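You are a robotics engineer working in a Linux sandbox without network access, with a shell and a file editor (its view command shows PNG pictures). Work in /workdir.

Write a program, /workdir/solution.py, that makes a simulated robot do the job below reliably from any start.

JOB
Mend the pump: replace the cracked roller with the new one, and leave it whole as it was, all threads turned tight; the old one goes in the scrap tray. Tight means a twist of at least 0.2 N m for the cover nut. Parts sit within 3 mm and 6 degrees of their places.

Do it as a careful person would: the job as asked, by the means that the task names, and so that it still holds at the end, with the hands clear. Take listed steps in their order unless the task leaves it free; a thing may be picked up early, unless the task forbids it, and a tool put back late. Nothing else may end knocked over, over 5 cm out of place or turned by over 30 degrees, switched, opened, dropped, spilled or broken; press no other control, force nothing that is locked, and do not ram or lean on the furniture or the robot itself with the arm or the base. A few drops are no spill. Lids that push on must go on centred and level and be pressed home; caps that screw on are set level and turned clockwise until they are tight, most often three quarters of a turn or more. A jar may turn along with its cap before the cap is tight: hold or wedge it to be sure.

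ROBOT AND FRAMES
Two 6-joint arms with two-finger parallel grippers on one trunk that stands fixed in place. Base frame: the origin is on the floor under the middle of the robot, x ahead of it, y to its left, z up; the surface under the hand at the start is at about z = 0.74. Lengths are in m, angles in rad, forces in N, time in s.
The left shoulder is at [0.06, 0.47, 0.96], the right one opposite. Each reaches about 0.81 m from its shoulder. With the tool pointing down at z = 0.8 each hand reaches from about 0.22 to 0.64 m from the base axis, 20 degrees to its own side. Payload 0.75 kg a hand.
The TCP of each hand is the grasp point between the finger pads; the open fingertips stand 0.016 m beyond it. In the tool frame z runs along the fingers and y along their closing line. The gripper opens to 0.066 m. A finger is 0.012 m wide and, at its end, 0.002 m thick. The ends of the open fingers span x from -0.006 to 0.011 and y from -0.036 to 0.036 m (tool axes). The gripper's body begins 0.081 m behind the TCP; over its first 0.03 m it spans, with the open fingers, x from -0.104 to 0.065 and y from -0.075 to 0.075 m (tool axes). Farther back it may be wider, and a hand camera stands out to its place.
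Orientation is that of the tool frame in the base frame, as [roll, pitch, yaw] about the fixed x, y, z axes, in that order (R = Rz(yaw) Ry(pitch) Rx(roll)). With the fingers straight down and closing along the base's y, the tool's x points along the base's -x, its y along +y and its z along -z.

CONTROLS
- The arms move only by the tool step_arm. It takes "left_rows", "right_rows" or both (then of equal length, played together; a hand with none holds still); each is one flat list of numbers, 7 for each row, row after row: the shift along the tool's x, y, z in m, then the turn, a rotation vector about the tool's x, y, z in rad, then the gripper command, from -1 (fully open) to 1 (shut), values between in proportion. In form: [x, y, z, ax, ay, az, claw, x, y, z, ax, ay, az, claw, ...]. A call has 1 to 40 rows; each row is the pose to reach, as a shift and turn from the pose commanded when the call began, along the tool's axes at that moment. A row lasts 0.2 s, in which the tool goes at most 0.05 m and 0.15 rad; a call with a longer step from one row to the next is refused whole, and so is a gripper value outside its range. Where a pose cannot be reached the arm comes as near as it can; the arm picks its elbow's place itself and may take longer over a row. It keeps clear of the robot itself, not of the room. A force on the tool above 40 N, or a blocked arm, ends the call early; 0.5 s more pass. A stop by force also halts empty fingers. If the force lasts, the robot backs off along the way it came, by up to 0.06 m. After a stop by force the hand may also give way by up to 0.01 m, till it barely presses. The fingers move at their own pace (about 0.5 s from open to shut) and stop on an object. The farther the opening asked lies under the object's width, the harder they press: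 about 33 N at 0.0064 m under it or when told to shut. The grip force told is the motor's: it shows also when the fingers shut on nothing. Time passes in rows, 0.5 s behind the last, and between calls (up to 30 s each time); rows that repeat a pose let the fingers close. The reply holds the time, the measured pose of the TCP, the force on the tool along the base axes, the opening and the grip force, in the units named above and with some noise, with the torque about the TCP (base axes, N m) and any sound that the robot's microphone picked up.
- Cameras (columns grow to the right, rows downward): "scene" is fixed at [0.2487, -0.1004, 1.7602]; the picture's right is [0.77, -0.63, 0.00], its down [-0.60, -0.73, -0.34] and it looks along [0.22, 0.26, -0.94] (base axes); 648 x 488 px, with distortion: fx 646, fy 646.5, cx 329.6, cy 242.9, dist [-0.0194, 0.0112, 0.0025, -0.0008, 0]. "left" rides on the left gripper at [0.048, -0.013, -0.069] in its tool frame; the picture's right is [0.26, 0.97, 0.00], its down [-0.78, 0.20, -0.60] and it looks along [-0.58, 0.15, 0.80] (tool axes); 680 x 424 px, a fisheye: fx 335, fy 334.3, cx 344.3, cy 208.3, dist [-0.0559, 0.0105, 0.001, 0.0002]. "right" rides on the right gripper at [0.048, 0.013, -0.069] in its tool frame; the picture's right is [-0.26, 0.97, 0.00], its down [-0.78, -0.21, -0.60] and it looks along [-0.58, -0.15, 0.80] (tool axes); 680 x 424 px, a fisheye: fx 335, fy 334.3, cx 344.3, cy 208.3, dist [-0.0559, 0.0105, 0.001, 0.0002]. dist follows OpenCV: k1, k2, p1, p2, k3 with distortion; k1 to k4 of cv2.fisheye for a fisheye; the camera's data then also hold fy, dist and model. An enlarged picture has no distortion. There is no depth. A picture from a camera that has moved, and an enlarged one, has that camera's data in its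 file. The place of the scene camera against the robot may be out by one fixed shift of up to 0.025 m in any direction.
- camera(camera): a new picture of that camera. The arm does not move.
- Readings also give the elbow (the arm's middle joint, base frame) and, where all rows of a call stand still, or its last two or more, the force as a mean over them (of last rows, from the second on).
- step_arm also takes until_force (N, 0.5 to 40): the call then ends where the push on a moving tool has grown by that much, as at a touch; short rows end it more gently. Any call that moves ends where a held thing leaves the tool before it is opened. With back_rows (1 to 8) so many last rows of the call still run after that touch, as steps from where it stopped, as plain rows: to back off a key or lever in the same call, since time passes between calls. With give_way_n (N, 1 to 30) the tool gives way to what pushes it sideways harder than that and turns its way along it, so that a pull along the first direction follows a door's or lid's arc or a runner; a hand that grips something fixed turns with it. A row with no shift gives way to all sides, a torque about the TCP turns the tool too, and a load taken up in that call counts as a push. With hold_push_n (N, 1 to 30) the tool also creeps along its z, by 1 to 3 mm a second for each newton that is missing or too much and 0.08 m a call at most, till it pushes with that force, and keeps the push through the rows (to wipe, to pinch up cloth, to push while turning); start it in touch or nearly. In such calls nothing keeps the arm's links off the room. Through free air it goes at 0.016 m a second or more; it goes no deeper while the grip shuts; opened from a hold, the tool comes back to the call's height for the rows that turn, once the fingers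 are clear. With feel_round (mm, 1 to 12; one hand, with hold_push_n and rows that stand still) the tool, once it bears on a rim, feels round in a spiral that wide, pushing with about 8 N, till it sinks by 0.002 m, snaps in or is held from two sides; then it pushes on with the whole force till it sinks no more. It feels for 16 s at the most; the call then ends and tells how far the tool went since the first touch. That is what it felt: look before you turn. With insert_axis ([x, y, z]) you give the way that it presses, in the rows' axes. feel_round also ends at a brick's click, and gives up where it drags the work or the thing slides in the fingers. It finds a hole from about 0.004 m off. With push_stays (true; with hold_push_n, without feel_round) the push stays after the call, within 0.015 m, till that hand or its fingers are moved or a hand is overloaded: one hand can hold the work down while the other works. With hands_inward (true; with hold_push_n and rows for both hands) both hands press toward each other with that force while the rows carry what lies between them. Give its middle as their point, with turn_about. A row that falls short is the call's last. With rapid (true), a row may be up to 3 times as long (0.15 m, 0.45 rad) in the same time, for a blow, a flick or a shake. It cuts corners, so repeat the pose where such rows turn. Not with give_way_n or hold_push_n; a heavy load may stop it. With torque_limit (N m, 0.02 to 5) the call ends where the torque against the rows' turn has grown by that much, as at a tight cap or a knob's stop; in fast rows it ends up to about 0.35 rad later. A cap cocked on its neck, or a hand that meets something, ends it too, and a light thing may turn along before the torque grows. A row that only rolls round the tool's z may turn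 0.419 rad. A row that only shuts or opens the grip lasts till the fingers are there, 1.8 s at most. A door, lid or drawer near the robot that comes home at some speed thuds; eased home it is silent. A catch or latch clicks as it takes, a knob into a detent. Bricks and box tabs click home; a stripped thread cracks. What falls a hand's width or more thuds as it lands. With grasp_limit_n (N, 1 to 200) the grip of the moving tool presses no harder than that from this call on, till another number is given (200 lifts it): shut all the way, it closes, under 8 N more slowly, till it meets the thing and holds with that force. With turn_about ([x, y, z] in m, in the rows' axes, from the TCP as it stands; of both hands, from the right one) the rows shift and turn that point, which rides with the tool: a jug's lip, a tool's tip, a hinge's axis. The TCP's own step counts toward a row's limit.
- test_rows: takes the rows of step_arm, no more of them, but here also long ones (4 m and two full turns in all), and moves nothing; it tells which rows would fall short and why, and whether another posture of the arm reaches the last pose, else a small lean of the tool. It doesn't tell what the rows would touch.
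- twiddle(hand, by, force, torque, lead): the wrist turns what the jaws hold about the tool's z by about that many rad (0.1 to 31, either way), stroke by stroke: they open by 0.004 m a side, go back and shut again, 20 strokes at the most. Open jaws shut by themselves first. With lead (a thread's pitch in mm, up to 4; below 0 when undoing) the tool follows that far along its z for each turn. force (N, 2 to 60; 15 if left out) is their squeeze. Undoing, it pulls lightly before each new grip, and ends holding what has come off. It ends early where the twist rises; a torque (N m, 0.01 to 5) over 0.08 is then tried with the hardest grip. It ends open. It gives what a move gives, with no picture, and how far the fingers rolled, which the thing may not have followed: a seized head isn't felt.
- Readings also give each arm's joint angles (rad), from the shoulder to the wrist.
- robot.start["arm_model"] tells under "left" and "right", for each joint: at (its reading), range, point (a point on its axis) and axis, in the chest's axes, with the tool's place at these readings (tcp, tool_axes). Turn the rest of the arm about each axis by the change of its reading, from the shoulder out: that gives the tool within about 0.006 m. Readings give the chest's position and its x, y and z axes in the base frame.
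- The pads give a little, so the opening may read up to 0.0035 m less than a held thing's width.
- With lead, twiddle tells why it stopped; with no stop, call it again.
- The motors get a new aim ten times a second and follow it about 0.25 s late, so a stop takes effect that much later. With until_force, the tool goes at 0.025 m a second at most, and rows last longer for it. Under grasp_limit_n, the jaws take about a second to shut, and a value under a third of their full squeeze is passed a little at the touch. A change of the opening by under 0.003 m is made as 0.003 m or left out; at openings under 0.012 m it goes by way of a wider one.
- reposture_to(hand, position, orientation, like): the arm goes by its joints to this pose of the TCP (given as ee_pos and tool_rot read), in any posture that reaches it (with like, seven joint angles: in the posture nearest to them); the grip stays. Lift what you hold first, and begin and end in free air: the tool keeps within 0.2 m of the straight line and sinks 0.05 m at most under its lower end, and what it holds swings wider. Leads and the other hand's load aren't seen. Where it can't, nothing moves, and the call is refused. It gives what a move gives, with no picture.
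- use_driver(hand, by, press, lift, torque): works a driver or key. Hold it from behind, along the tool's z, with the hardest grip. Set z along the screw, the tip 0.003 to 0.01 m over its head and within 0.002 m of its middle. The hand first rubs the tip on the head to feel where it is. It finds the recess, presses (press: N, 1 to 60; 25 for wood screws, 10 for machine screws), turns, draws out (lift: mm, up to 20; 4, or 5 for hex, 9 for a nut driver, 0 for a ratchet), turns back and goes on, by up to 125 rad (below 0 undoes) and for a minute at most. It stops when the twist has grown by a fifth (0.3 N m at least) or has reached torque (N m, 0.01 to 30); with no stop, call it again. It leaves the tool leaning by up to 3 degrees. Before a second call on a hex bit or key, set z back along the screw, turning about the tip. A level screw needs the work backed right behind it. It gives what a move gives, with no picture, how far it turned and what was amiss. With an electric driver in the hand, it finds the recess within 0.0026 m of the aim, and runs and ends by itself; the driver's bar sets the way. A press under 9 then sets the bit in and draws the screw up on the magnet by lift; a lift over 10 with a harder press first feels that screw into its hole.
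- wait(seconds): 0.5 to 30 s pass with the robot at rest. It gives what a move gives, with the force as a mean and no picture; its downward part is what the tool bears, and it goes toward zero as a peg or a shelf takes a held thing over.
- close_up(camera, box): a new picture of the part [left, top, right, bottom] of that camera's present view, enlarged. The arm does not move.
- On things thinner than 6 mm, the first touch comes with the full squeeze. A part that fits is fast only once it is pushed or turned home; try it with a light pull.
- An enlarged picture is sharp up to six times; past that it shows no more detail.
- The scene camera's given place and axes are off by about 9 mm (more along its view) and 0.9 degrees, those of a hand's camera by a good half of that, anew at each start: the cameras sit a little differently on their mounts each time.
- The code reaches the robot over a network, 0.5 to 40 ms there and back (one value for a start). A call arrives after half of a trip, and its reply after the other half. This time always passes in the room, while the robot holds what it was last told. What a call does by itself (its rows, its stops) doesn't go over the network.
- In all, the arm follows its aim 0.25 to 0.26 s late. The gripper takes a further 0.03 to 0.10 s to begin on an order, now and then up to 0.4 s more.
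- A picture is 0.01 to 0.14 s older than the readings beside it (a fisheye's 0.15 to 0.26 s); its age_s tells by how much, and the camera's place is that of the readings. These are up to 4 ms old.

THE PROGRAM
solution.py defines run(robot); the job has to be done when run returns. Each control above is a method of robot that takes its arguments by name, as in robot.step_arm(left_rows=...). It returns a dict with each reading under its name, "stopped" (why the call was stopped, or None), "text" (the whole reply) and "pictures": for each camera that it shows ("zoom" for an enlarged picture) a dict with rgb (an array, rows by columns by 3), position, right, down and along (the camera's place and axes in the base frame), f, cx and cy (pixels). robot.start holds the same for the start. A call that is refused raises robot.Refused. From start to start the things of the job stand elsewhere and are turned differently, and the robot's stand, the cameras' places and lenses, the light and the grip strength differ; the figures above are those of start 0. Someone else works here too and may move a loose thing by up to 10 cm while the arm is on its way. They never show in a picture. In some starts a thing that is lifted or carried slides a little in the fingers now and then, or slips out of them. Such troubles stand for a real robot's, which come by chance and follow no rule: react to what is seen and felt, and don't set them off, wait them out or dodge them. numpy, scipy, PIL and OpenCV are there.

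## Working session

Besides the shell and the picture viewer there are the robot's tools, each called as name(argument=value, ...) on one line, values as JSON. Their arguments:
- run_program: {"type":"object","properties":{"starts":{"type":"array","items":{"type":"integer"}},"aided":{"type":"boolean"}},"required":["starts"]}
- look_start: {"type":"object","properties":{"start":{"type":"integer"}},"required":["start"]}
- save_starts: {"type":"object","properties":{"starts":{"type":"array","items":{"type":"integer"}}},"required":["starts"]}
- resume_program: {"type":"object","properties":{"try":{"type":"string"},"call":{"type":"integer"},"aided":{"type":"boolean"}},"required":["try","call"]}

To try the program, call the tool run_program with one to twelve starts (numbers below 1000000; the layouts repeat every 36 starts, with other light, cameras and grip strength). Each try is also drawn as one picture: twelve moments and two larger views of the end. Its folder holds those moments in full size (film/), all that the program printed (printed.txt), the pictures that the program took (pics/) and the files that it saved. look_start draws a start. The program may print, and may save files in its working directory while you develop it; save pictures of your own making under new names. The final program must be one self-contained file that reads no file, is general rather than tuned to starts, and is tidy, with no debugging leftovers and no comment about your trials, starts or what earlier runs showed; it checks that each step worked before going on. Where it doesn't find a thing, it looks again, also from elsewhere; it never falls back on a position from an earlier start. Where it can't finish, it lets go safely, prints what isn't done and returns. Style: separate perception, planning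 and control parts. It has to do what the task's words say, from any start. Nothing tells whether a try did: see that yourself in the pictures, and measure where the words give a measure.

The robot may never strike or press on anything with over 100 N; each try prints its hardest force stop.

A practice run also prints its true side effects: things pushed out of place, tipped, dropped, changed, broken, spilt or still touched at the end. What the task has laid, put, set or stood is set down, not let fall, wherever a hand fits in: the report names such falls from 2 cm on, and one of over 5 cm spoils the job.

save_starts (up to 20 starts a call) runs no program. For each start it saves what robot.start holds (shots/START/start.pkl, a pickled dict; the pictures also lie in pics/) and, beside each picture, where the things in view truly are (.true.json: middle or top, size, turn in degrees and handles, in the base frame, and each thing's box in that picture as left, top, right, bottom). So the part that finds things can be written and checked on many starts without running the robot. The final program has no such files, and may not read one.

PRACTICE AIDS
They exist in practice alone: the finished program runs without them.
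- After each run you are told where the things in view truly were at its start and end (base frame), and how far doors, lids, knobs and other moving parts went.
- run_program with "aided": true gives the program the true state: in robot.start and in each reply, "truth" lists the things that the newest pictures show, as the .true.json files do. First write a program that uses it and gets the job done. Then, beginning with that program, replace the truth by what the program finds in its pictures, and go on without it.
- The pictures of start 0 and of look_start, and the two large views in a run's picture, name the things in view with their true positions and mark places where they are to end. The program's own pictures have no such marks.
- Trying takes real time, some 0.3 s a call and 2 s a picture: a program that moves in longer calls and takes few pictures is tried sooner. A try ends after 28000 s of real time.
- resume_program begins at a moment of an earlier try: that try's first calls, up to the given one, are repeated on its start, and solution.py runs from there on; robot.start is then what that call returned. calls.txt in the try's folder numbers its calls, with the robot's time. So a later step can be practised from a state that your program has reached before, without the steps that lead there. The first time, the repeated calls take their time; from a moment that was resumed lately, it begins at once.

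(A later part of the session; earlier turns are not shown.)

run_program(starts=[288,289,290,291,292,293,294,295,296,297,298,299])

```text
start 288: the program ran to its end; ended at 1208 s after 656 calls; force stops 0; side effects: none; picture: runs/052_start288/film.png
truly, at the start (base frame, m): pump drive middle [0.398, 0.117, 0.821], turned -95.0 degrees; roller middle [0.555, 0.234, 0.765], turned 161.0 degrees; roller middle [0.409, 0.094, 0.847], turned -95.0 degrees; roller middle [0.413, 0.137, 0.847], turned -95.0 degrees; roller plate middle [0.398, 0.117, 0.872], turned -95.0 degrees; pump cover middle [0.398, 0.117, 0.884], turned -95.0 degrees; shaft cap middle [0.398, 0.117, 0.891], turned -95.0 degrees; cover nut middle [0.406, 0.198, 0.858], turned -95.0 degrees; cover nut middle [0.391, 0.035, 0.858], turned -95.0 degrees; cracked roller middle [0.373, 0.119, 0.847], turned -95.0 degrees; scrap top [0.528, -0.071, 0.754], turned -92.0 degrees; blue kit board middle [0.435, 0.162, 0.745], turned -92.0 degrees; scrap tray middle [0.528, -0.071, 0.763], turned -92.0 degrees; sample label middle [0.536, -0.235, 0.815], turned -90.0 degrees
truly, at the end (base frame, m): pump drive middle [0.396, 0.116, 0.821], turned -95.0 degrees; roller middle [0.371, 0.118, 0.847], turned -178.0 degrees; roller middle [0.407, 0.094, 0.847], turned -96.0 degrees; roller middle [0.411, 0.137, 0.847], turned -96.0 degrees; roller plate middle [0.396, 0.116, 0.872], turned -96.0 degrees; pump cover middle [0.396, 0.116, 0.884], turned -95.0 degrees; shaft cap middle [0.396, 0.116, 0.891], turned -86.0 degrees; cover nut middle [0.404, 0.198, 0.858], turned 52.0 degrees; cover nut middle [0.388, 0.035, 0.858], turned 73.0 degrees; cracked roller middle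 [0.522, -0.082, 0.769], turned 131.0 degrees; scrap top [0.528, -0.071, 0.754], turned -92.0 degrees; brown mailer left front ear middle [0.318, -0.405, 0.741], turned to -0.0 degrees (shut 90.0, open 0.0); brown mailer left wall top middle [0.415, -0.365, 0.741], turned to 0.0 degrees (shut 90.0, open 0.0); brown mailer left inner wall middle [0.415, -0.331, 0.741], turned to 0.0 degrees (shut 90.0, open 0.0); brown mailer left outer wall middle [0.415, -0.4, 0.741], turned to 0.0 degrees (shut 90.0, open 0.0); sample label middle [0.536, -0.235, 0.815], turned -90.0 degrees
truly, parts that move: brown mailer left front ear turns from 90 (shut) to 0 (open) degrees: -0 at the start, -0 to -0 on the way, -0 at the end; brown mailer left wall top turns from 90 (shut) to 0 (open) degrees: 0 at the start, 0 to 0 on the way, 0 at the end; brown mailer left inner wall turns from 90 (shut) to 0 (open) degrees: 0 at the start, 0 to 0 on the way, 0 at the end; brown mailer left outer wall turns from 90 (shut) to 0 (open) degrees: 0 at the start, 0 to 0 on the way, 0 at the end
The pump is mended and closed, and the cracked roller is in the scrap tray.

start 289: the program ran to its end; ended at 1199 s after 660 calls; force stops 0; side effects: none; picture: runs/052_start289/film.png
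truly, at the start (base frame, m): pump drive middle [0.405, 0.22, 0.821], turned -95.0 degrees; roller middle [0.448, 0.36, 0.765], turned 138.0 degrees; roller middle [0.416, 0.197, 0.847], turned -95.0 degrees; roller plate middle [0.405, 0.22, 0.872], turned -95.0 degrees; pump cover middle [0.405, 0.22, 0.884], turned -95.0 degrees; shaft cap middle [0.405, 0.22, 0.891], turned -95.0 degrees; cover nut middle [0.412, 0.302, 0.858], turned -95.0 degrees; cover nut middle [0.398, 0.138, 0.858], turned -95.0 degrees; cracked roller middle [0.38, 0.222, 0.847], turned -95.0 degrees; scrap top [0.485, -0.024, 0.754], turned -101.0 degrees; brown mailer middle [0.365, -0.49, 0.741], turned -90.0 degrees; brown mailer back wall middle [0.463, -0.49, 0.741], turned to -0.0 degrees (shut 90.0, open 0.0); brown mailer left outer wall middle [0.365, -0.35, 0.741], turned to 0.0 degrees (shut 90.0, open 0.0); brown mailer front wall middle [0.267, -0.49, 0.741], turned to 0.0 degrees (shut 90.0, open 0.0); brown mailer left back ear middle [0.462, -0.355, 0.741], turned to 0.0 degrees (shut 90.0, open 0.0); brown mailer left wall top middle [0.365, -0.315, 0.741], turned to 0.0 degrees (shut 90.0, open 0.0)
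truly, at the end (base frame, m): pump drive middle [0.403, 0.22, 0.821], turned -96.0 degrees; roller middle [0.378, 0.222, 0.847], turned -140.0 degrees; roller middle [0.413, 0.197, 0.847], turned -96.0 degrees; roller middle [0.417, 0.24, 0.847], turned -95.0 degrees; roller plate middle [0.403, 0.219, 0.872], turned -96.0 degrees; pump cover middle [0.403, 0.219, 0.884], turned -96.0 degrees; shaft cap middle [0.403, 0.22, 0.891], turned -96.0 degrees; cover nut middle [0.411, 0.301, 0.858], turned -98.0 degrees; cover nut middle [0.395, 0.138, 0.858], turned 76.0 degrees; cracked roller middle [0.482, -0.011, 0.769], turned -139.0 degrees; scrap top [0.485, -0.024, 0.754], turned -101.0 degrees; brown mailer left front ear middle [0.268, -0.355, 0.741], turned to -0.0 degrees (shut 90.0, open 0.0); brown mailer left outer wall middle [0.365, -0.35, 0.741], turned to 0.0 degrees (shut 90.0, open 0.0); brown mailer left wall top middle [0.365, -0.315, 0.741], turned to 0.0 degrees (shut 90.0, open 0.0); brown mailer left inner wall middle [0.365, -0.281, 0.741], turned to 0.0 degrees (shut 90.0, open 0.0); sample label middle [0.486, -0.185, 0.815], turned -90.0 degrees
truly, parts that move: brown mailer back wall turns from 90 (shut) to 0 (open) degrees: -0 at the start, -0 to -0 on the way, -0 at the end; brown mailer left outer wall turns from 90 (shut) to 0 (open) degrees: 0 at the start, 0 to 0 on the way, 0 at the end; brown mailer front wall turns from 90 (shut) to 0 (open) degrees: 0 at the start, 0 to 0 on the way, 0 at the end; brown mailer left back ear turns from 90 (shut) to 0 (open) degrees: 0 at the start, 0 to 0 on the way, 0 at the end; brown mailer left wall top turns from 90 (shut) to 0 (open) degrees: 0 at the start, 0 to 0 on the way, 0 at the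 end; brown mailer left front ear turns from 90 (shut) to 0 (open) degrees: -0 at the start, -0 to -0 on the way, -0 at the end; brown mailer left inner wall turns from 90 (shut) to 0 (open) degrees: 0 at the start, 0 to 0 on the way, 0 at the end
The pump is mended and closed, and the cracked roller is in the scrap tray.

start 290: the program ran to its end; ended at 1280 s after 750 calls; force stops 0; side effects: none; picture: runs/052_start290/film.png
truly, at the start (base frame, m): pump drive middle [0.445, 0.219, 0.821], turned -100.0 degrees; roller middle [0.292, 0.298, 0.765], turned 85.0 degrees; roller middle [0.454, 0.195, 0.847], turned -100.0 degrees; roller plate middle [0.445, 0.219, 0.872], turned -100.0 degrees; pump cover middle [0.445, 0.219, 0.884], turned -100.0 degrees; shaft cap middle [0.445, 0.219, 0.891], turned -100.0 degrees; cover nut middle [0.459, 0.299, 0.858], turned -100.0 degrees; cover nut middle [0.432, 0.138, 0.858], turned -100.0 degrees; cracked roller middle [0.421, 0.223, 0.847], turned -100.0 degrees; scrap top [0.489, -0.024, 0.754], turned -87.0 degrees; brown mailer back wall middle [0.413, -0.49, 0.741], turned to -0.0 degrees (shut 90.0, open 0.0); brown mailer middle [0.315, -0.49, 0.741], turned -90.0 degrees; brown mailer lid middle [0.509, -0.49, 0.741], turned to -0.0 degrees (shut 90.0, open 0.0); brown mailer left back ear middle [0.412, -0.355, 0.741], turned to 0.0 degrees (shut 90.0, open 0.0); brown mailer left outer wall middle [0.315, -0.35, 0.741], turned to 0.0 degrees (shut 90.0, open 0.0); brown mailer left lid wing middle [0.511, -0.369, 0.741], turned to 0.0 degrees (shut 90.0, open 0.0)
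truly, at the end (base frame, m): pump drive middle [0.444, 0.219, 0.821], turned -99.0 degrees; roller middle [0.419, 0.223, 0.847], turned 113.0 degrees; roller middle [0.452, 0.195, 0.847], turned -99.0 degrees; roller middle [0.46, 0.238, 0.847], turned -99.0 degrees; roller plate middle [0.443, 0.218, 0.872], turned -99.0 degrees; pump cover middle [0.443, 0.219, 0.884], turned -99.0 degrees; shaft cap middle [0.444, 0.219, 0.891], turned -101.0 degrees; cover nut middle [0.457, 0.3, 0.858], turned 65.0 degrees; cover nut middle [0.43, 0.138, 0.858], turned 139.0 degrees; cracked roller middle [0.487, -0.02, 0.769], turned -138.0 degrees; scrap top [0.489, -0.024, 0.754], turned -87.0 degrees; sample label middle [0.436, -0.185, 0.815], turned -90.0 degrees; brown mailer left outer wall middle [0.315, -0.35, 0.741], turned to 0.0 degrees (shut 90.0, open 0.0); brown mailer left wall top middle [0.315, -0.315, 0.741], turned to 0.0 degrees (shut 90.0, open 0.0); brown mailer left inner wall middle [0.315, -0.281, 0.741], turned to 0.0 degrees (shut 90.0, open 0.0); brown mailer left front ear middle [0.218, -0.355, 0.741], turned to -0.0 degrees (shut 90.0, open 0.0)
truly, parts that move: brown mailer back wall turns from 90 (shut) to 0 (open) degrees: -0 at the start, -0 to -0 on the way, -0 at the end; brown mailer lid turns from 90 (shut) to 0 (open) degrees: -0 at the start, -0 to -0 on the way, -0 at the end; brown mailer left back ear turns from 90 (shut) to 0 (open) degrees: 0 at the start, 0 to 0 on the way, 0 at the end; brown mailer left outer wall turns from 90 (shut) to 0 (open) degrees: 0 at the start, 0 to 0 on the way, 0 at the end; brown mailer left lid wing turns from 90 (shut) to 0 (open) degrees: 0 at the start, 0 to 0 on the way, 0 at the end;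 brown mailer left wall top turns from 90 (shut) to 0 (open) degrees: 0 at the start, 0 to 0 on the way, 0 at the end; brown mailer left inner wall turns from 90 (shut) to 0 (open) degrees: 0 at the start, 0 to 0 on the way, 0 at the end; brown mailer left front ear turns from 90 (shut) to 0 (open) degrees: -0 at the start, -0 to -0 on the way, -0 at the end
The pump is mended and closed, and the cracked roller is in the scrap tray.

start 291: the program ran to its end; ended at 1198 s after 655 calls; force stops 0; side effects: none; picture: runs/052_start291/film.png
truly, at the start (base frame, m): pump drive middle [0.412, 0.244, 0.821], turned -85.0 degrees; roller middle [0.53, 0.39, 0.765], turned 149.0 degrees; roller middle [0.427, 0.224, 0.847], turned -85.0 degrees; roller middle [0.423, 0.267, 0.847], turned -85.0 degrees; roller plate middle [0.412, 0.244, 0.872], turned -85.0 degrees; pump cover middle [0.412, 0.244, 0.884], turned -85.0 degrees; shaft cap middle [0.412, 0.244, 0.891], turned -85.0 degrees; cover nut middle [0.405, 0.326, 0.858], turned -85.0 degrees; cover nut middle [0.419, 0.162, 0.858], turned -85.0 degrees; cracked roller middle [0.387, 0.242, 0.847], turned -85.0 degrees; scrap top [0.509, 0.004, 0.754], turned -93.0 degrees; sample label middle [0.486, -0.185, 0.815], turned -90.0 degrees; blue kit board middle [0.421, 0.239, 0.745], turned -93.0 degrees; scrap tray middle [0.509, 0.004, 0.763], turned -93.0 degrees; label feeder middle [0.521, -0.185, 0.777], turned -90.0 degrees; brown mailer left inner wall middle [0.365, -0.281, 0.741], turned to 0.0 degrees (shut 90.0, open 0.0)
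truly, at the end (base frame, m): pump drive middle [0.41, 0.243, 0.821], turned -86.0 degrees; roller middle [0.385, 0.242, 0.847], turned 162.0 degrees; roller middle [0.42, 0.265, 0.847], turned -86.0 degrees; roller plate middle [0.41, 0.243, 0.872], turned -86.0 degrees; pump cover middle [0.41, 0.243, 0.884], turned -86.0 degrees; shaft cap middle [0.41, 0.243, 0.891], turned -95.0 degrees; cover nut middle [0.404, 0.325, 0.858], turned 159.0 degrees; cover nut middle [0.416, 0.161, 0.858], turned 177.0 degrees; cracked roller middle [0.506, 0.015, 0.769], turned -134.0 degrees; scrap top [0.51, 0.004, 0.754], turned -93.0 degrees; brown mailer left front ear middle [0.268, -0.355, 0.741], turned to -0.0 degrees (shut 90.0, open 0.0); brown mailer left outer wall middle [0.365, -0.35, 0.741], turned to 0.0 degrees (shut 90.0, open 0.0); brown mailer left wall top middle [0.365, -0.315, 0.741], turned to 0.0 degrees (shut 90.0, open 0.0); brown mailer left inner wall middle [0.365, -0.281, 0.741], turned to 0.0 degrees (shut 90.0, open 0.0); brown mailer front wall middle [0.267, -0.49, 0.741], turned to 0.0 degrees (shut 90.0, open 0.0); sample label middle [0.486, -0.185, 0.815], turned -90.0 degrees
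truly, parts that move: brown mailer left inner wall turns from 90 (shut) to 0 (open) degrees: 0 at the start, 0 to 0 on the way, 0 at the end; brown mailer left front ear turns from 90 (shut) to 0 (open) degrees: -0 at the start, -0 to -0 on the way, -0 at the end; brown mailer left outer wall turns from 90 (shut) to 0 (open) degrees: 0 at the start, 0 to 0 on the way, 0 at the end; brown mailer left wall top turns from 90 (shut) to 0 (open) degrees: 0 at the start, 0 to 0 on the way, 0 at the end; brown mailer front wall turns from 90 (shut) to 0 (open) degrees: 0 at the start, 0 to 0 on the way, 0 at the end
The pump is mended and closed, and the cracked roller is in the scrap tray.

start 292: the program ran to its end; ended at 1147 s after 632 calls; force stops 0; side effects: none; picture: runs/052_start292/film.png
truly, at the start (base frame, m): pump drive middle [0.37, 0.197, 0.821], turned -99.0 degrees; roller middle [0.337, 0.399, 0.765], turned -132.0 degrees; roller middle [0.379, 0.173, 0.847], turned -99.0 degrees; roller middle [0.385, 0.216, 0.847], turned -99.0 degrees; roller plate middle [0.37, 0.197, 0.872], turned -99.0 degrees; pump cover middle [0.37, 0.197, 0.884], turned -99.0 degrees; shaft cap middle [0.37, 0.197, 0.891], turned -99.0 degrees; cover nut middle [0.382, 0.278, 0.858], turned -99.0 degrees; cover nut middle [0.357, 0.116, 0.858], turned -99.0 degrees; cracked roller middle [0.345, 0.201, 0.847], turned -99.0 degrees; scrap top [0.512, -0.025, 0.754], turned -92.0 degrees; brown mailer back wall middle [0.413, -0.49, 0.741], turned to -0.0 degrees (shut 90.0, open 0.0); brown mailer middle [0.315, -0.49, 0.741], turned -90.0 degrees; brown mailer lid middle [0.509, -0.49, 0.741], turned to -0.0 degrees (shut 90.0, open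 0.0); brown mailer left back ear middle [0.412, -0.355, 0.741], turned to 0.0 degrees (shut 90.0, open 0.0); brown mailer left outer wall middle [0.315, -0.35, 0.741], turned to 0.0 degrees (shut 90.0, open 0.0)
truly, at the end (base frame, m): pump drive middle [0.366, 0.197, 0.821], turned -99.0 degrees; roller middle [0.341, 0.201, 0.847], turned -126.0 degrees; roller middle [0.375, 0.174, 0.847], turned -99.0 degrees; roller middle [0.382, 0.216, 0.847], turned -99.0 degrees; roller plate middle [0.366, 0.197, 0.872], turned -99.0 degrees; pump cover middle [0.366, 0.197, 0.884], turned -99.0 degrees; shaft cap middle [0.366, 0.197, 0.891], turned -100.0 degrees; cover nut middle [0.379, 0.278, 0.858], turned 149.0 degrees; cover nut middle [0.353, 0.116, 0.858], turned 41.0 degrees; cracked roller middle [0.515, -0.021, 0.769], turned -138.0 degrees; scrap top [0.512, -0.025, 0.754], turned -92.0 degrees; brown mailer left outer wall middle [0.315, -0.35, 0.741], turned to 0.0 degrees (shut 90.0, open 0.0); sample label middle [0.436, -0.185, 0.815], turned -90.0 degrees; brown mailer left wall top middle [0.315, -0.315, 0.741], turned to 0.0 degrees (shut 90.0, open 0.0); brown mailer left inner wall middle [0.315, -0.281, 0.741], turned to 0.0 degrees (shut 90.0, open 0.0); brown mailer left front ear middle [0.218, -0.355, 0.741], turned to -0.0 degrees (shut 90.0, open 0.0)
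truly, parts that move: brown mailer back wall turns from 90 (shut) to 0 (open) degrees: -0 at the start, -0 to -0 on the way, -0 at the end; brown mailer lid turns from 90 (shut) to 0 (open) degrees: -0 at the start, -0 to -0 on the way, -0 at the end; brown mailer left back ear turns from 90 (shut) to 0 (open) degrees: 0 at the start, 0 to 0 on the way, 0 at the end; brown mailer left outer wall turns from 90 (shut) to 0 (open) degrees: 0 at the start, 0 to 0 on the way, 0 at the end; brown mailer left wall top turns from 90 (shut) to 0 (open) degrees: 0 at the start, 0 to 0 on the way, 0 at the end; brown mailer left inner wall turns from 90 (shut) to 0 (open) degrees: 0 at the start, 0 to 0 on the way, 0 at the end; brown mailer left front ear turns from 90 (shut) to 0 (open) degrees: -0 at the start, -0 to -0 on the way, -0 at the end
The pump is mended and closed, and the cracked roller is in the scrap tray.

start 293: the program ran to its end; ended at 1248 s after 710 calls; force stops 0; side effects: none; picture: runs/052_start293/film.png
truly, at the start (base frame, m): pump drive middle [0.37, 0.146, 0.821], turned -83.0 degrees; roller middle [0.306, 0.347, 0.765], turned -92.0 degrees; roller middle [0.385, 0.126, 0.847], turned -83.0 degrees; roller middle [0.38, 0.169, 0.847], turned -83.0 degrees; roller plate middle [0.37, 0.146, 0.872], turned -83.0 degrees; pump cover middle [0.37, 0.146, 0.884], turned -83.0 degrees; shaft cap middle [0.37, 0.146, 0.891], turned -83.0 degrees; cover nut middle [0.36, 0.227, 0.858], turned -83.0 degrees; cover nut middle [0.38, 0.065, 0.858], turned -83.0 degrees; cracked roller middle [0.345, 0.143, 0.847], turned -83.0 degrees; scrap top [0.516, -0.038, 0.754], turned -80.0 degrees; sample label middle [0.436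, -0.235, 0.815], turned -90.0 degrees; blue kit board middle [0.378, 0.172, 0.745], turned -80.0 degrees; scrap tray middle [0.516, -0.038, 0.763], turned -80.0 degrees; label feeder middle [0.471, -0.235, 0.777], turned -90.0 degrees; green lead middle [0.489, 0.545, 0.743]
truly, at the end (base frame, m): pump drive middle [0.368, 0.145, 0.821], turned -83.0 degrees; roller middle [0.343, 0.142, 0.847], turned 145.0 degrees; roller middle [0.382, 0.125, 0.847], turned -83.0 degrees; roller middle [0.377, 0.168, 0.847], turned -83.0 degrees; roller plate middle [0.367, 0.145, 0.872], turned -83.0 degrees; pump cover middle [0.367, 0.144, 0.884], turned -83.0 degrees; shaft cap middle [0.368, 0.145, 0.891], turned -73.0 degrees; cover nut middle [0.357, 0.226, 0.858], turned -112.0 degrees; cover nut middle [0.378, 0.064, 0.858], turned 155.0 degrees; cracked roller middle [0.524, -0.05, 0.769], turned -139.0 degrees; scrap top [0.516, -0.038, 0.754], turned -80.0 degrees; sample label middle [0.436, -0.235, 0.815], turned -90.0 degrees; brown mailer left wall top middle [0.315, -0.365, 0.741], turned to 0.0 degrees (shut 90.0, open 0.0); brown mailer left inner wall middle [0.315, -0.331, 0.741], turned to 0.0 degrees (shut 90.0, open 0.0); brown mailer left outer wall middle [0.315, -0.4, 0.741], turned to 0.0 degrees (shut 90.0, open 0.0); brown mailer left front ear middle [0.218, -0.405, 0.741], turned to -0.0 degrees (shut 90.0, open 0.0)
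truly, parts that move: brown mailer left wall top turns from 90 (shut) to 0 (open) degrees: 0 at the start, 0 to 0 on the way, 0 at the end; brown mailer left inner wall turns from 90 (shut) to 0 (open) degrees: 0 at the start, 0 to 0 on the way, 0 at the end; brown mailer left outer wall turns from 90 (shut) to 0 (open) degrees: 0 at the start, 0 to 0 on the way, 0 at the end; brown mailer left front ear turns from 90 (shut) to 0 (open) degrees: -0 at the start, -0 to -0 on the way, -0 at the end
The pump is mended and closed, and the cracked roller is in the scrap tray.

start 294: the program ran to its end; ended at 1073 s after 565 calls; force stops 0; side effects: none; picture: runs/052_start294/film.png
truly, at the start (base frame, m): pump drive middle [0.351, 0.122, 0.821], turned -95.0 degrees; roller middle [0.398, 0.359, 0.765], turned 37.0 degrees; roller middle [0.361, 0.099, 0.847], turned -95.0 degrees; roller plate middle [0.351, 0.122, 0.872], turned -95.0 degrees; pump cover middle [0.351, 0.122, 0.884], turned -95.0 degrees; shaft cap middle [0.351, 0.122, 0.891], turned -95.0 degrees; cover nut middle [0.358, 0.203, 0.858], turned -95.0 degrees; cover nut middle [0.343, 0.04, 0.858], turned -95.0 degrees; cracked roller middle [0.326, 0.124, 0.847], turned -95.0 degrees; scrap top [0.446, -0.071, 0.754], turned -96.0 degrees; scrap tray middle [0.446, -0.071, 0.763], turned -96.0 degrees; sample label middle [0.436, -0.235, 0.815], turned -90.0 degrees; blue kit board middle [0.373, 0.168, 0.745], turned -96.0 degrees; label feeder middle [0.471, -0.235, 0.777], turned -90.0 degrees; brown mailer left inner wall middle [0.315, -0.331, 0.741], turned to 0.0 degrees (shut 90.0, open 0.0)
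truly, at the end (base frame, m): pump drive middle [0.349, 0.121, 0.821], turned -95.0 degrees; roller middle [0.325, 0.123, 0.847], turned 4.0 degrees; roller middle [0.36, 0.098, 0.847], turned -95.0 degrees; roller middle [0.364, 0.142, 0.847], turned -95.0 degrees; roller plate middle [0.35, 0.121, 0.872], turned -95.0 degrees; pump cover middle [0.35, 0.121, 0.884], turned -95.0 degrees; shaft cap middle [0.349, 0.121, 0.891], turned -98.0 degrees; cover nut middle [0.357, 0.203, 0.858], turned 71.0 degrees; cover nut middle [0.342, 0.04, 0.858], turned -11.0 degrees; cracked roller middle [0.454, -0.081, 0.769], turned -116.0 degrees; scrap top [0.447, -0.072, 0.754], turned -96.0 degrees; sample label middle [0.436, -0.235, 0.815], turned -90.0 degrees; brown mailer left inner wall middle [0.315, -0.331, 0.741], turned to 0.0 degrees (shut 90.0, open 0.0); brown mailer left wall top middle [0.315, -0.365, 0.741], turned to 0.0 degrees (shut 90.0, open 0.0); brown mailer left outer wall middle [0.315, -0.4, 0.741], turned to 0.0 degrees (shut 90.0, open 0.0); brown mailer left front ear middle [0.218, -0.405, 0.741], turned to -0.0 degrees (shut 90.0, open 0.0)
truly, parts that move: brown mailer left inner wall turns from 90 (shut) to 0 (open) degrees: 0 at the start, 0 to 0 on the way, 0 at the end; brown mailer left wall top turns from 90 (shut) to 0 (open) degrees: 0 at the start, 0 to 0 on the way, 0 at the end; brown mailer left outer wall turns from 90 (shut) to 0 (open) degrees: 0 at the start, 0 to 0 on the way, 0 at the end; brown mailer left front ear turns from 90 (shut) to 0 (open) degrees: -0 at the start, -0 to -0 on the way, -0 at the end; brown mailer left back ear turns from 90 (shut) to 0 (open) degrees: 0 at the start, 0 to 0 on the way, 0 at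 the end
The pump is mended and closed, and the cracked roller is in the scrap tray.

start 295: the program ran to its end; ended at 1176 s after 658 calls; force stops 0; side effects: none; picture: runs/052_start295/film.png
truly, at the start (base frame, m): pump drive middle [0.435, 0.161, 0.821], turned -69.0 degrees; roller middle [0.381, 0.322, 0.765], turned 44.0 degrees; roller middle [0.455, 0.146, 0.847], turned -69.0 degrees; roller middle [0.439, 0.186, 0.847], turned -69.0 degrees; roller plate middle [0.435, 0.161, 0.872], turned -69.0 degrees; pump cover middle [0.435, 0.161, 0.884], turned -69.0 degrees; shaft cap middle [0.435, 0.161, 0.891], turned -69.0 degrees; cover nut middle [0.405, 0.238, 0.858], turned -69.0 degrees; cover nut middle [0.465, 0.085, 0.858], turned -69.0 degrees; cracked roller middle [0.412, 0.152, 0.847], turned -69.0 degrees; scrap top [0.523, -0.029, 0.754], turned -91.0 degrees; blue kit board middle [0.429, 0.203, 0.745], turned -91.0 degrees; sample label middle [0.486, -0.235, 0.815], turned -90.0 degrees; scrap tray middle [0.523, -0.029, 0.763], turned -91.0 degrees; label feeder middle [0.521, -0.235, 0.777], turned -90.0 degrees
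truly, at the end (base frame, m): pump drive middle [0.433, 0.16, 0.821], turned -69.0 degrees; roller middle [0.41, 0.151, 0.847], turned 90.0 degrees; roller middle [0.452, 0.144, 0.847], turned -69.0 degrees; roller middle [0.437, 0.185, 0.847], turned -70.0 degrees; roller plate middle [0.433, 0.161, 0.872], turned -70.0 degrees; pump cover middle [0.434, 0.16, 0.884], turned -69.0 degrees; shaft cap middle [0.433, 0.16, 0.891], turned -79.0 degrees; cover nut middle [0.404, 0.237, 0.858], turned 165.0 degrees; cover nut middle [0.462, 0.084, 0.858], turned 100.0 degrees; cracked roller middle [0.533, -0.037, 0.769], turned -161.0 degrees; scrap top [0.524, -0.029, 0.754], turned -91.0 degrees; sample label middle [0.486, -0.235, 0.815], turned -90.0 degrees; brown mailer left front ear middle [0.268, -0.405, 0.741], turned to -0.0 degrees (shut 90.0, open 0.0); brown mailer left inner wall middle [0.365, -0.331, 0.741], turned to 0.0 degrees (shut 90.0, open 0.0); brown mailer left wall top middle [0.365, -0.365, 0.741], turned to 0.0 degrees (shut 90.0, open 0.0); brown mailer left outer wall middle [0.365, -0.4, 0.741], turned to 0.0 degrees (shut 90.0, open 0.0)
truly, parts that move: brown mailer left front ear turns from 90 (shut) to 0 (open) degrees: -0 at the start, -0 to -0 on the way, -0 at the end; brown mailer left inner wall turns from 90 (shut) to 0 (open) degrees: 0 at the start, 0 to 0 on the way, 0 at the end; brown mailer left wall top turns from 90 (shut) to 0 (open) degrees: 0 at the start, 0 to 0 on the way, 0 at the end; brown mailer left outer wall turns from 90 (shut) to 0 (open) degrees: 0 at the start, 0 to 0 on the way, 0 at the end
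The pump is mended and closed, and the cracked roller is in the scrap tray.

start 296: the program ran to its end; ended at 1266 s after 738 calls; force stops 0; side effects: none; picture: runs/052_start296/film.png
truly, at the start (base frame, m): pump drive middle [0.423, 0.076, 0.821], turned -64.0 degrees; roller middle [0.553, 0.237, 0.765], turned -175.0 degrees; roller middle [0.425, 0.101, 0.847], turned -64.0 degrees; roller plate middle [0.423, 0.076, 0.872], turned -64.0 degrees; pump cover middle [0.423, 0.076, 0.884], turned -64.0 degrees; shaft cap middle [0.423, 0.076, 0.891], turned -64.0 degrees; cover nut middle [0.387, 0.15, 0.858], turned -64.0 degrees; cover nut middle [0.458, 0.002, 0.858], turned -64.0 degrees; cracked roller middle [0.4, 0.065, 0.847], turned -64.0 degrees; scrap top [0.599, -0.097, 0.754], turned -85.0 degrees; blue kit board middle [0.48, 0.124, 0.745], turned -85.0 degrees; sample label middle [0.536, -0.285, 0.815], turned -90.0 degrees
truly, at the end (base frame, m): pump drive middle [0.43, 0.095, 0.821], turned -59.0 degrees; roller middle [0.408, 0.082, 0.847], turned -117.0 degrees; roller middle [0.452, 0.083, 0.847], turned -59.0 degrees; roller middle [0.429, 0.12, 0.847], turned -59.0 degrees; roller plate middle [0.429, 0.095, 0.872], turned -59.0 degrees; pump cover middle [0.43, 0.094, 0.884], turned -59.0 degrees; shaft cap middle [0.43, 0.095, 0.891], turned -142.0 degrees; cover nut middle [0.387, 0.165, 0.858], turned 100.0 degrees; cover nut middle [0.472, 0.025, 0.858], turned 104.0 degrees; cracked roller middle [0.597, -0.108, 0.769], turned 114.0 degrees; scrap top [0.599, -0.097, 0.754], turned -85.0 degrees; brown mailer left front ear middle [0.318, -0.455, 0.741], turned to -0.0 degrees (shut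 90.0, open 0.0); brown mailer left inner wall middle [0.415, -0.381, 0.741], turned to 0.0 degrees (shut 90.0, open 0.0); brown mailer left wall top middle [0.415, -0.415, 0.741], turned to 0.0 degrees (shut 90.0, open 0.0); sample label middle [0.536, -0.285, 0.815], turned -90.0 degrees; brown mailer left outer wall middle [0.415, -0.45, 0.741], turned to 0.0 degrees (shut 90.0, open 0.0)
truly, parts that move: brown mailer left front ear turns from 90 (shut) to 0 (open) degrees: -0 at the start, -0 to -0 on the way, -0 at the end; brown mailer left inner wall turns from 90 (shut) to 0 (open) degrees: 0 at the start, 0 to 0 on the way, 0 at the end; brown mailer left wall top turns from 90 (shut) to 0 (open) degrees: 0 at the start, 0 to 0 on the way, 0 at the end; brown mailer left outer wall turns from 90 (shut) to 0 (open) degrees: 0 at the start, 0 to 0 on the way, 0 at the end; brown mailer front wall turns from 90 (shut) to 0 (open) degrees: 0 at the start, 0 to 0 on the way, 0 at the end
The pump is mended and closed, and the cracked roller is in the scrap tray.

start 297: the program ran to its end; ended at 1216 s after 690 calls; force stops 0; side effects: none; picture: runs/052_start297/film.png
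truly, at the start (base frame, m): pump drive middle [0.391, 0.104, 0.821], turned -101.0 degrees; roller middle [0.407, 0.385, 0.765], turned 149.0 degrees; roller middle [0.407, 0.123, 0.847], turned -101.0 degrees; roller plate middle [0.391, 0.104, 0.872], turned -101.0 degrees; pump cover middle [0.391, 0.104, 0.884], turned -101.0 degrees; shaft cap middle [0.391, 0.104, 0.891], turned -101.0 degrees; cover nut middle [0.406, 0.185, 0.858], turned -101.0 degrees; cover nut middle [0.376, 0.023, 0.858], turned -101.0 degrees; cracked roller middle [0.366, 0.109, 0.847], turned -101.0 degrees; scrap top [0.555, 0.089, 0.754], turned 48.0 degrees; blue kit board middle [0.434, 0.151, 0.745], turned -92.0 degrees; sample label middle [0.536, -0.235, 0.815], turned -90.0 degrees; scrap tray middle [0.555, 0.089, 0.763], turned 48.0 degrees; green lead middle [0.589, 0.545, 0.743]; brown mailer left inner wall middle [0.415, -0.331, 0.741], turned to 0.0 degrees (shut 90.0, open 0.0); label feeder middle [0.571, -0.235, 0.777], turned -90.0 degrees
truly, at the end (base frame, m): pump drive middle [0.387, 0.103, 0.821], turned -101.0 degrees; roller middle [0.362, 0.108, 0.847], turned 151.0 degrees; roller middle [0.395, 0.08, 0.847], turned -101.0 degrees; roller middle [0.403, 0.122, 0.847], turned -101.0 degrees; roller plate middle [0.387, 0.103, 0.872], turned -102.0 degrees; pump cover middle [0.386, 0.103, 0.884], turned -101.0 degrees; shaft cap middle [0.387, 0.103, 0.891], turned 157.0 degrees; cover nut middle [0.403, 0.184, 0.858], turned 27.0 degrees; cover nut middle [0.371, 0.023, 0.858], turned 148.0 degrees; cracked roller middle [0.56, 0.084, 0.769], turned -127.0 degrees; scrap top [0.555, 0.089, 0.754], turned 48.0 degrees; brown mailer left front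 ear middle [0.318, -0.405, 0.741], turned to -0.0 degrees (shut 90.0, open 0.0); brown mailer left wall top middle [0.415, -0.365, 0.741], turned to 0.0 degrees (shut 90.0, open 0.0); brown mailer left inner wall middle [0.415, -0.331, 0.741], turned to 0.0 degrees (shut 90.0, open 0.0); brown mailer left outer wall middle [0.415, -0.4, 0.741], turned to 0.0 degrees (shut 90.0, open 0.0); sample label middle [0.536, -0.235, 0.815], turned -90.0 degrees
truly, parts that move: brown mailer left inner wall turns from 90 (shut) to 0 (open) degrees: 0 at the start, 0 to 0 on the way, 0 at the end; brown mailer left front ear turns from 90 (shut) to 0 (open) degrees: -0 at the start, -0 to -0 on the way, -0 at the end; brown mailer left wall top turns from 90 (shut) to 0 (open) degrees: 0 at the start, 0 to 0 on the way, 0 at the end; brown mailer left outer wall turns from 90 (shut) to 0 (open) degrees: 0 at the start, 0 to 0 on the way, 0 at the end; brown mailer front wall turns from 90 (shut) to 0 (open) degrees: 0 at the start, 0 to 0 on the way, 0 at the end
The pump is mended and closed, and the cracked roller is in the scrap tray.

start 298: the program ran to its end; ended at 1102 s after 587 calls; force stops 0; side effects: none; picture: runs/052_start298/film.png
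truly, at the start (base frame, m): pump drive middle [0.431, 0.164, 0.821], turned -86.0 degrees; roller middle [0.519, 0.314, 0.765], turned 138.0 degrees; roller middle [0.445, 0.143, 0.847], turned -86.0 degrees; roller plate middle [0.431, 0.164, 0.872], turned -86.0 degrees; pump cover middle [0.431, 0.164, 0.884], turned -86.0 degrees; shaft cap middle [0.431, 0.164, 0.891], turned -86.0 degrees; cover nut middle [0.425, 0.246, 0.858], turned -86.0 degrees; cover nut middle [0.437, 0.082, 0.858], turned -86.0 degrees; cracked roller middle [0.406, 0.162, 0.847], turned -86.0 degrees; scrap top [0.495, -0.037, 0.754], turned -93.0 degrees; sample label middle [0.486, -0.235, 0.815], turned -90.0 degrees; scrap tray middle [0.495, -0.037, 0.763], turned -93.0 degrees; label feeder middle [0.521, -0.235, 0.777], turned -90.0 degrees; blue kit board middle [0.407, 0.197, 0.745], turned -93.0 degrees; brown mailer left inner wall middle [0.365, -0.331, 0.741], turned to 0.0 degrees (shut 90.0, open 0.0)
truly, at the end (base frame, m): pump drive middle [0.428, 0.162, 0.821], turned -87.0 degrees; roller middle [0.403, 0.161, 0.847], turned 160.0 degrees; roller middle [0.442, 0.142, 0.847], turned -86.0 degrees; roller middle [0.439, 0.185, 0.847], turned -86.0 degrees; roller plate middle [0.428, 0.162, 0.872], turned -86.0 degrees; pump cover middle [0.428, 0.162, 0.884], turned -87.0 degrees; shaft cap middle [0.428, 0.162, 0.891], turned -81.0 degrees; cover nut middle [0.424, 0.244, 0.858], turned 89.0 degrees; cover nut middle [0.432, 0.08, 0.858], turned 83.0 degrees; cracked roller middle [0.49, -0.027, 0.769], turned -115.0 degrees; scrap top [0.495, -0.038, 0.754], turned -93.0 degrees; brown mailer left front ear middle [0.268, -0.405, 0.741], turned to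 -0.0 degrees (shut 90.0, open 0.0); sample label middle [0.486, -0.235, 0.815], turned -90.0 degrees; brown mailer left wall top middle [0.365, -0.365, 0.741], turned to 0.0 degrees (shut 90.0, open 0.0); brown mailer left inner wall middle [0.365, -0.331, 0.741], turned to 0.0 degrees (shut 90.0, open 0.0); brown mailer left outer wall middle [0.365, -0.4, 0.741], turned to 0.0 degrees (shut 90.0, open 0.0)
truly, parts that move: brown mailer left inner wall turns from 90 (shut) to 0 (open) degrees: 0 at the start, 0 to 0 on the way, 0 at the end; brown mailer left front ear turns from 90 (shut) to 0 (open) degrees: -0 at the start, -0 to -0 on the way, -0 at the end; brown mailer left wall top turns from 90 (shut) to 0 (open) degrees: 0 at the start, 0 to 0 on the way, 0 at the end; brown mailer left outer wall turns from 90 (shut) to 0 (open) degrees: 0 at the start, 0 to 0 on the way, 0 at the end; brown mailer left back ear turns from 90 (shut) to 0 (open) degrees: 0 at the start, 0 to 0 on the way, 0 at the end
The pump is mended and closed, and the cracked roller is in the scrap tray.

start 299: the program ran to its end; ended at 1173 s after 649 calls; force stops 0; side effects: none; picture: runs/052_start299/film.png
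truly, at the start (base frame, m): pump drive middle [0.486, 0.133, 0.821], turned -101.0 degrees; roller middle [0.428, 0.31, 0.765], turned 159.0 degrees; roller middle [0.502, 0.152, 0.847], turned -101.0 degrees; roller plate middle [0.486, 0.133, 0.872], turned -101.0 degrees; pump cover middle [0.486, 0.133, 0.884], turned -101.0 degrees; shaft cap middle [0.486, 0.133, 0.891], turned -101.0 degrees; cover nut middle [0.501, 0.213, 0.858], turned -101.0 degrees; cover nut middle [0.471, 0.052, 0.858], turned -101.0 degrees; cracked roller middle [0.462, 0.137, 0.847], turned -101.0 degrees; scrap top [0.484, -0.054, 0.754], turned 159.0 degrees; blue kit board middle [0.436, 0.106, 0.745], turned -95.0 degrees; scrap tray middle [0.484, -0.054, 0.763], turned 159.0 degrees; sample label middle [0.486, -0.285, 0.815], turned -90.0 degrees; label feeder middle [0.521, -0.285, 0.777], turned -90.0 degrees
truly, at the end (base frame, m): pump drive middle [0.48, 0.131, 0.821], turned -103.0 degrees; roller middle [0.455, 0.137, 0.847], turned 171.0 degrees; roller middle [0.487, 0.107, 0.847], turned -103.0 degrees; roller middle [0.496, 0.15, 0.847], turned -102.0 degrees; roller plate middle [0.48, 0.131, 0.872], turned -102.0 degrees; pump cover middle [0.48, 0.131, 0.884], turned -103.0 degrees; shaft cap middle [0.48, 0.131, 0.891], turned -108.0 degrees; cover nut middle [0.498, 0.211, 0.858], turned 58.0 degrees; cover nut middle [0.462, 0.051, 0.858], turned 60.0 degrees; cracked roller middle [0.474, -0.071, 0.769], turned -143.0 degrees; sample label middle [0.486, -0.285, 0.815], turned -90.0 degrees; brown mailer left inner wall middle [0.365, -0.381, 0.741], turned to 0.0 degrees (shut 90.0, open 0.0); brown mailer left wall top middle [0.365, -0.415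, 0.741], turned to 0.0 degrees (shut 90.0, open 0.0); brown mailer left front ear middle [0.268, -0.455, 0.741], turned to -0.0 degrees (shut 90.0, open 0.0); brown mailer left outer wall middle [0.365, -0.45, 0.741], turned to 0.0 degrees (shut 90.0, open 0.0); label feeder middle [0.521, -0.285, 0.777], turned -90.0 degrees
truly, parts that move: brown mailer left inner wall turns from 90 (shut) to 0 (open) degrees: 0 at the start, 0 to 0 on the way, 0 at the end; brown mailer left wall top turns from 90 (shut) to 0 (open) degrees: 0 at the start, 0 to 0 on the way, 0 at the end; brown mailer left front ear turns from 90 (shut) to 0 (open) degrees: -0 at the start, -0 to -0 on the way, -0 at the end; brown mailer left outer wall turns from 90 (shut) to 0 (open) degrees: 0 at the start, 0 to 0 on the way, 0 at the end
The pump is mended and closed, and the cracked roller is in the scrap tray.
```

View /workdir/runs/052_start296/film.png

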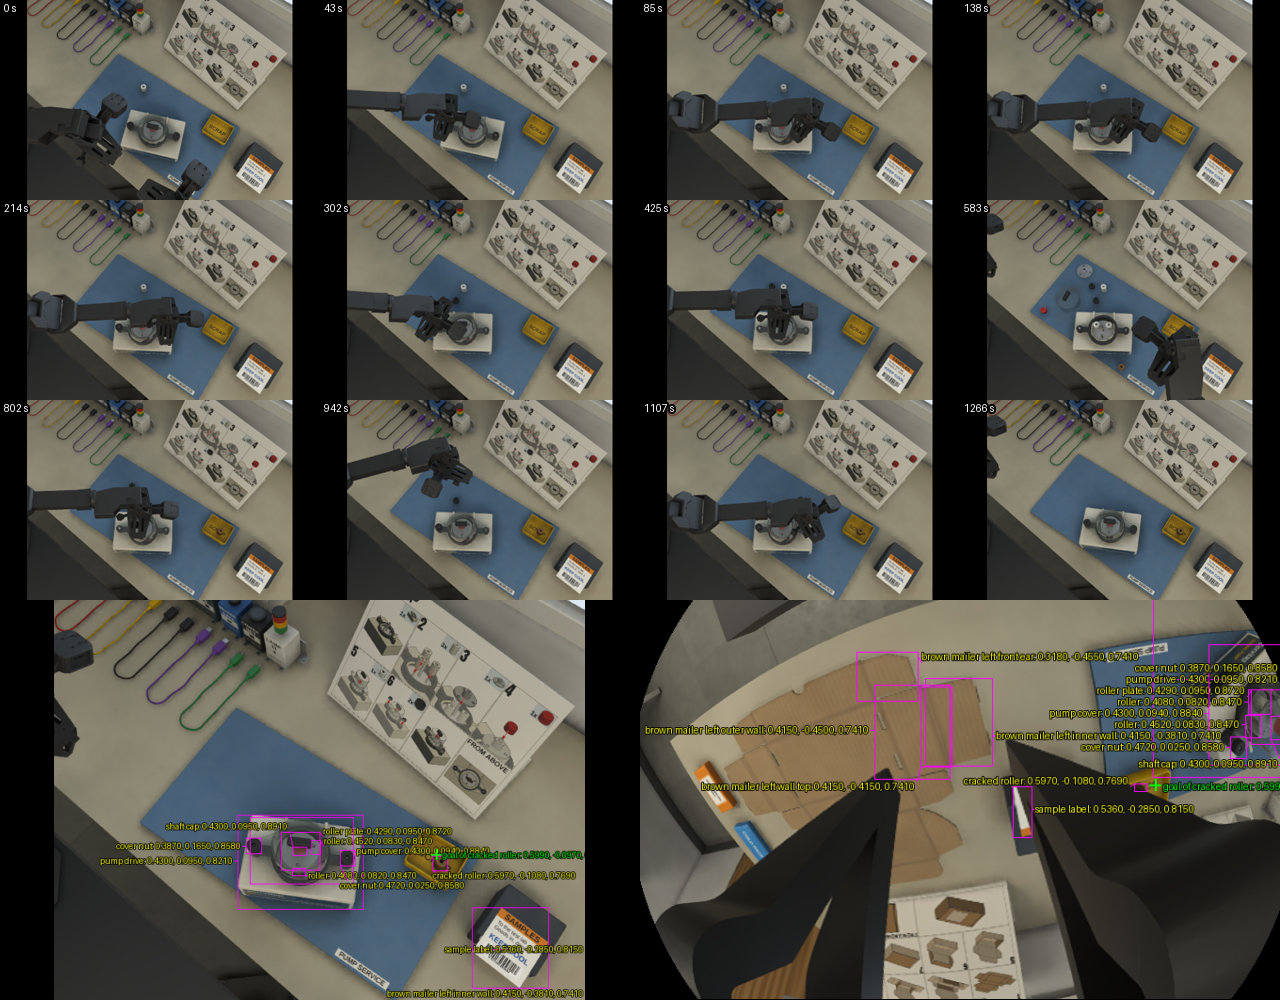

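```bash
cd /workdir; cp solution.py final_052.py; head -5 runs/052_start296/calls.txt; for d in runs/052_start*; do echo $d $(grep -ci "left the tool\|thud" $d/calls.txt); done
```

```text
1 3.8 s step_arm
2 4.5 s step_arm
3 6.6 s step_arm
4 6.6 s close_up
5 11.2 s step_arm
runs/052_start288 0
runs/052_start289 0
runs/052_start290 0
runs/052_start291 0
runs/052_start292 0
runs/052_start293 0
runs/052_start294 0
runs/052_start295 0
runs/052_start296 0
runs/052_start297 0
runs/052_start298 0
runs/052_start299 0
```

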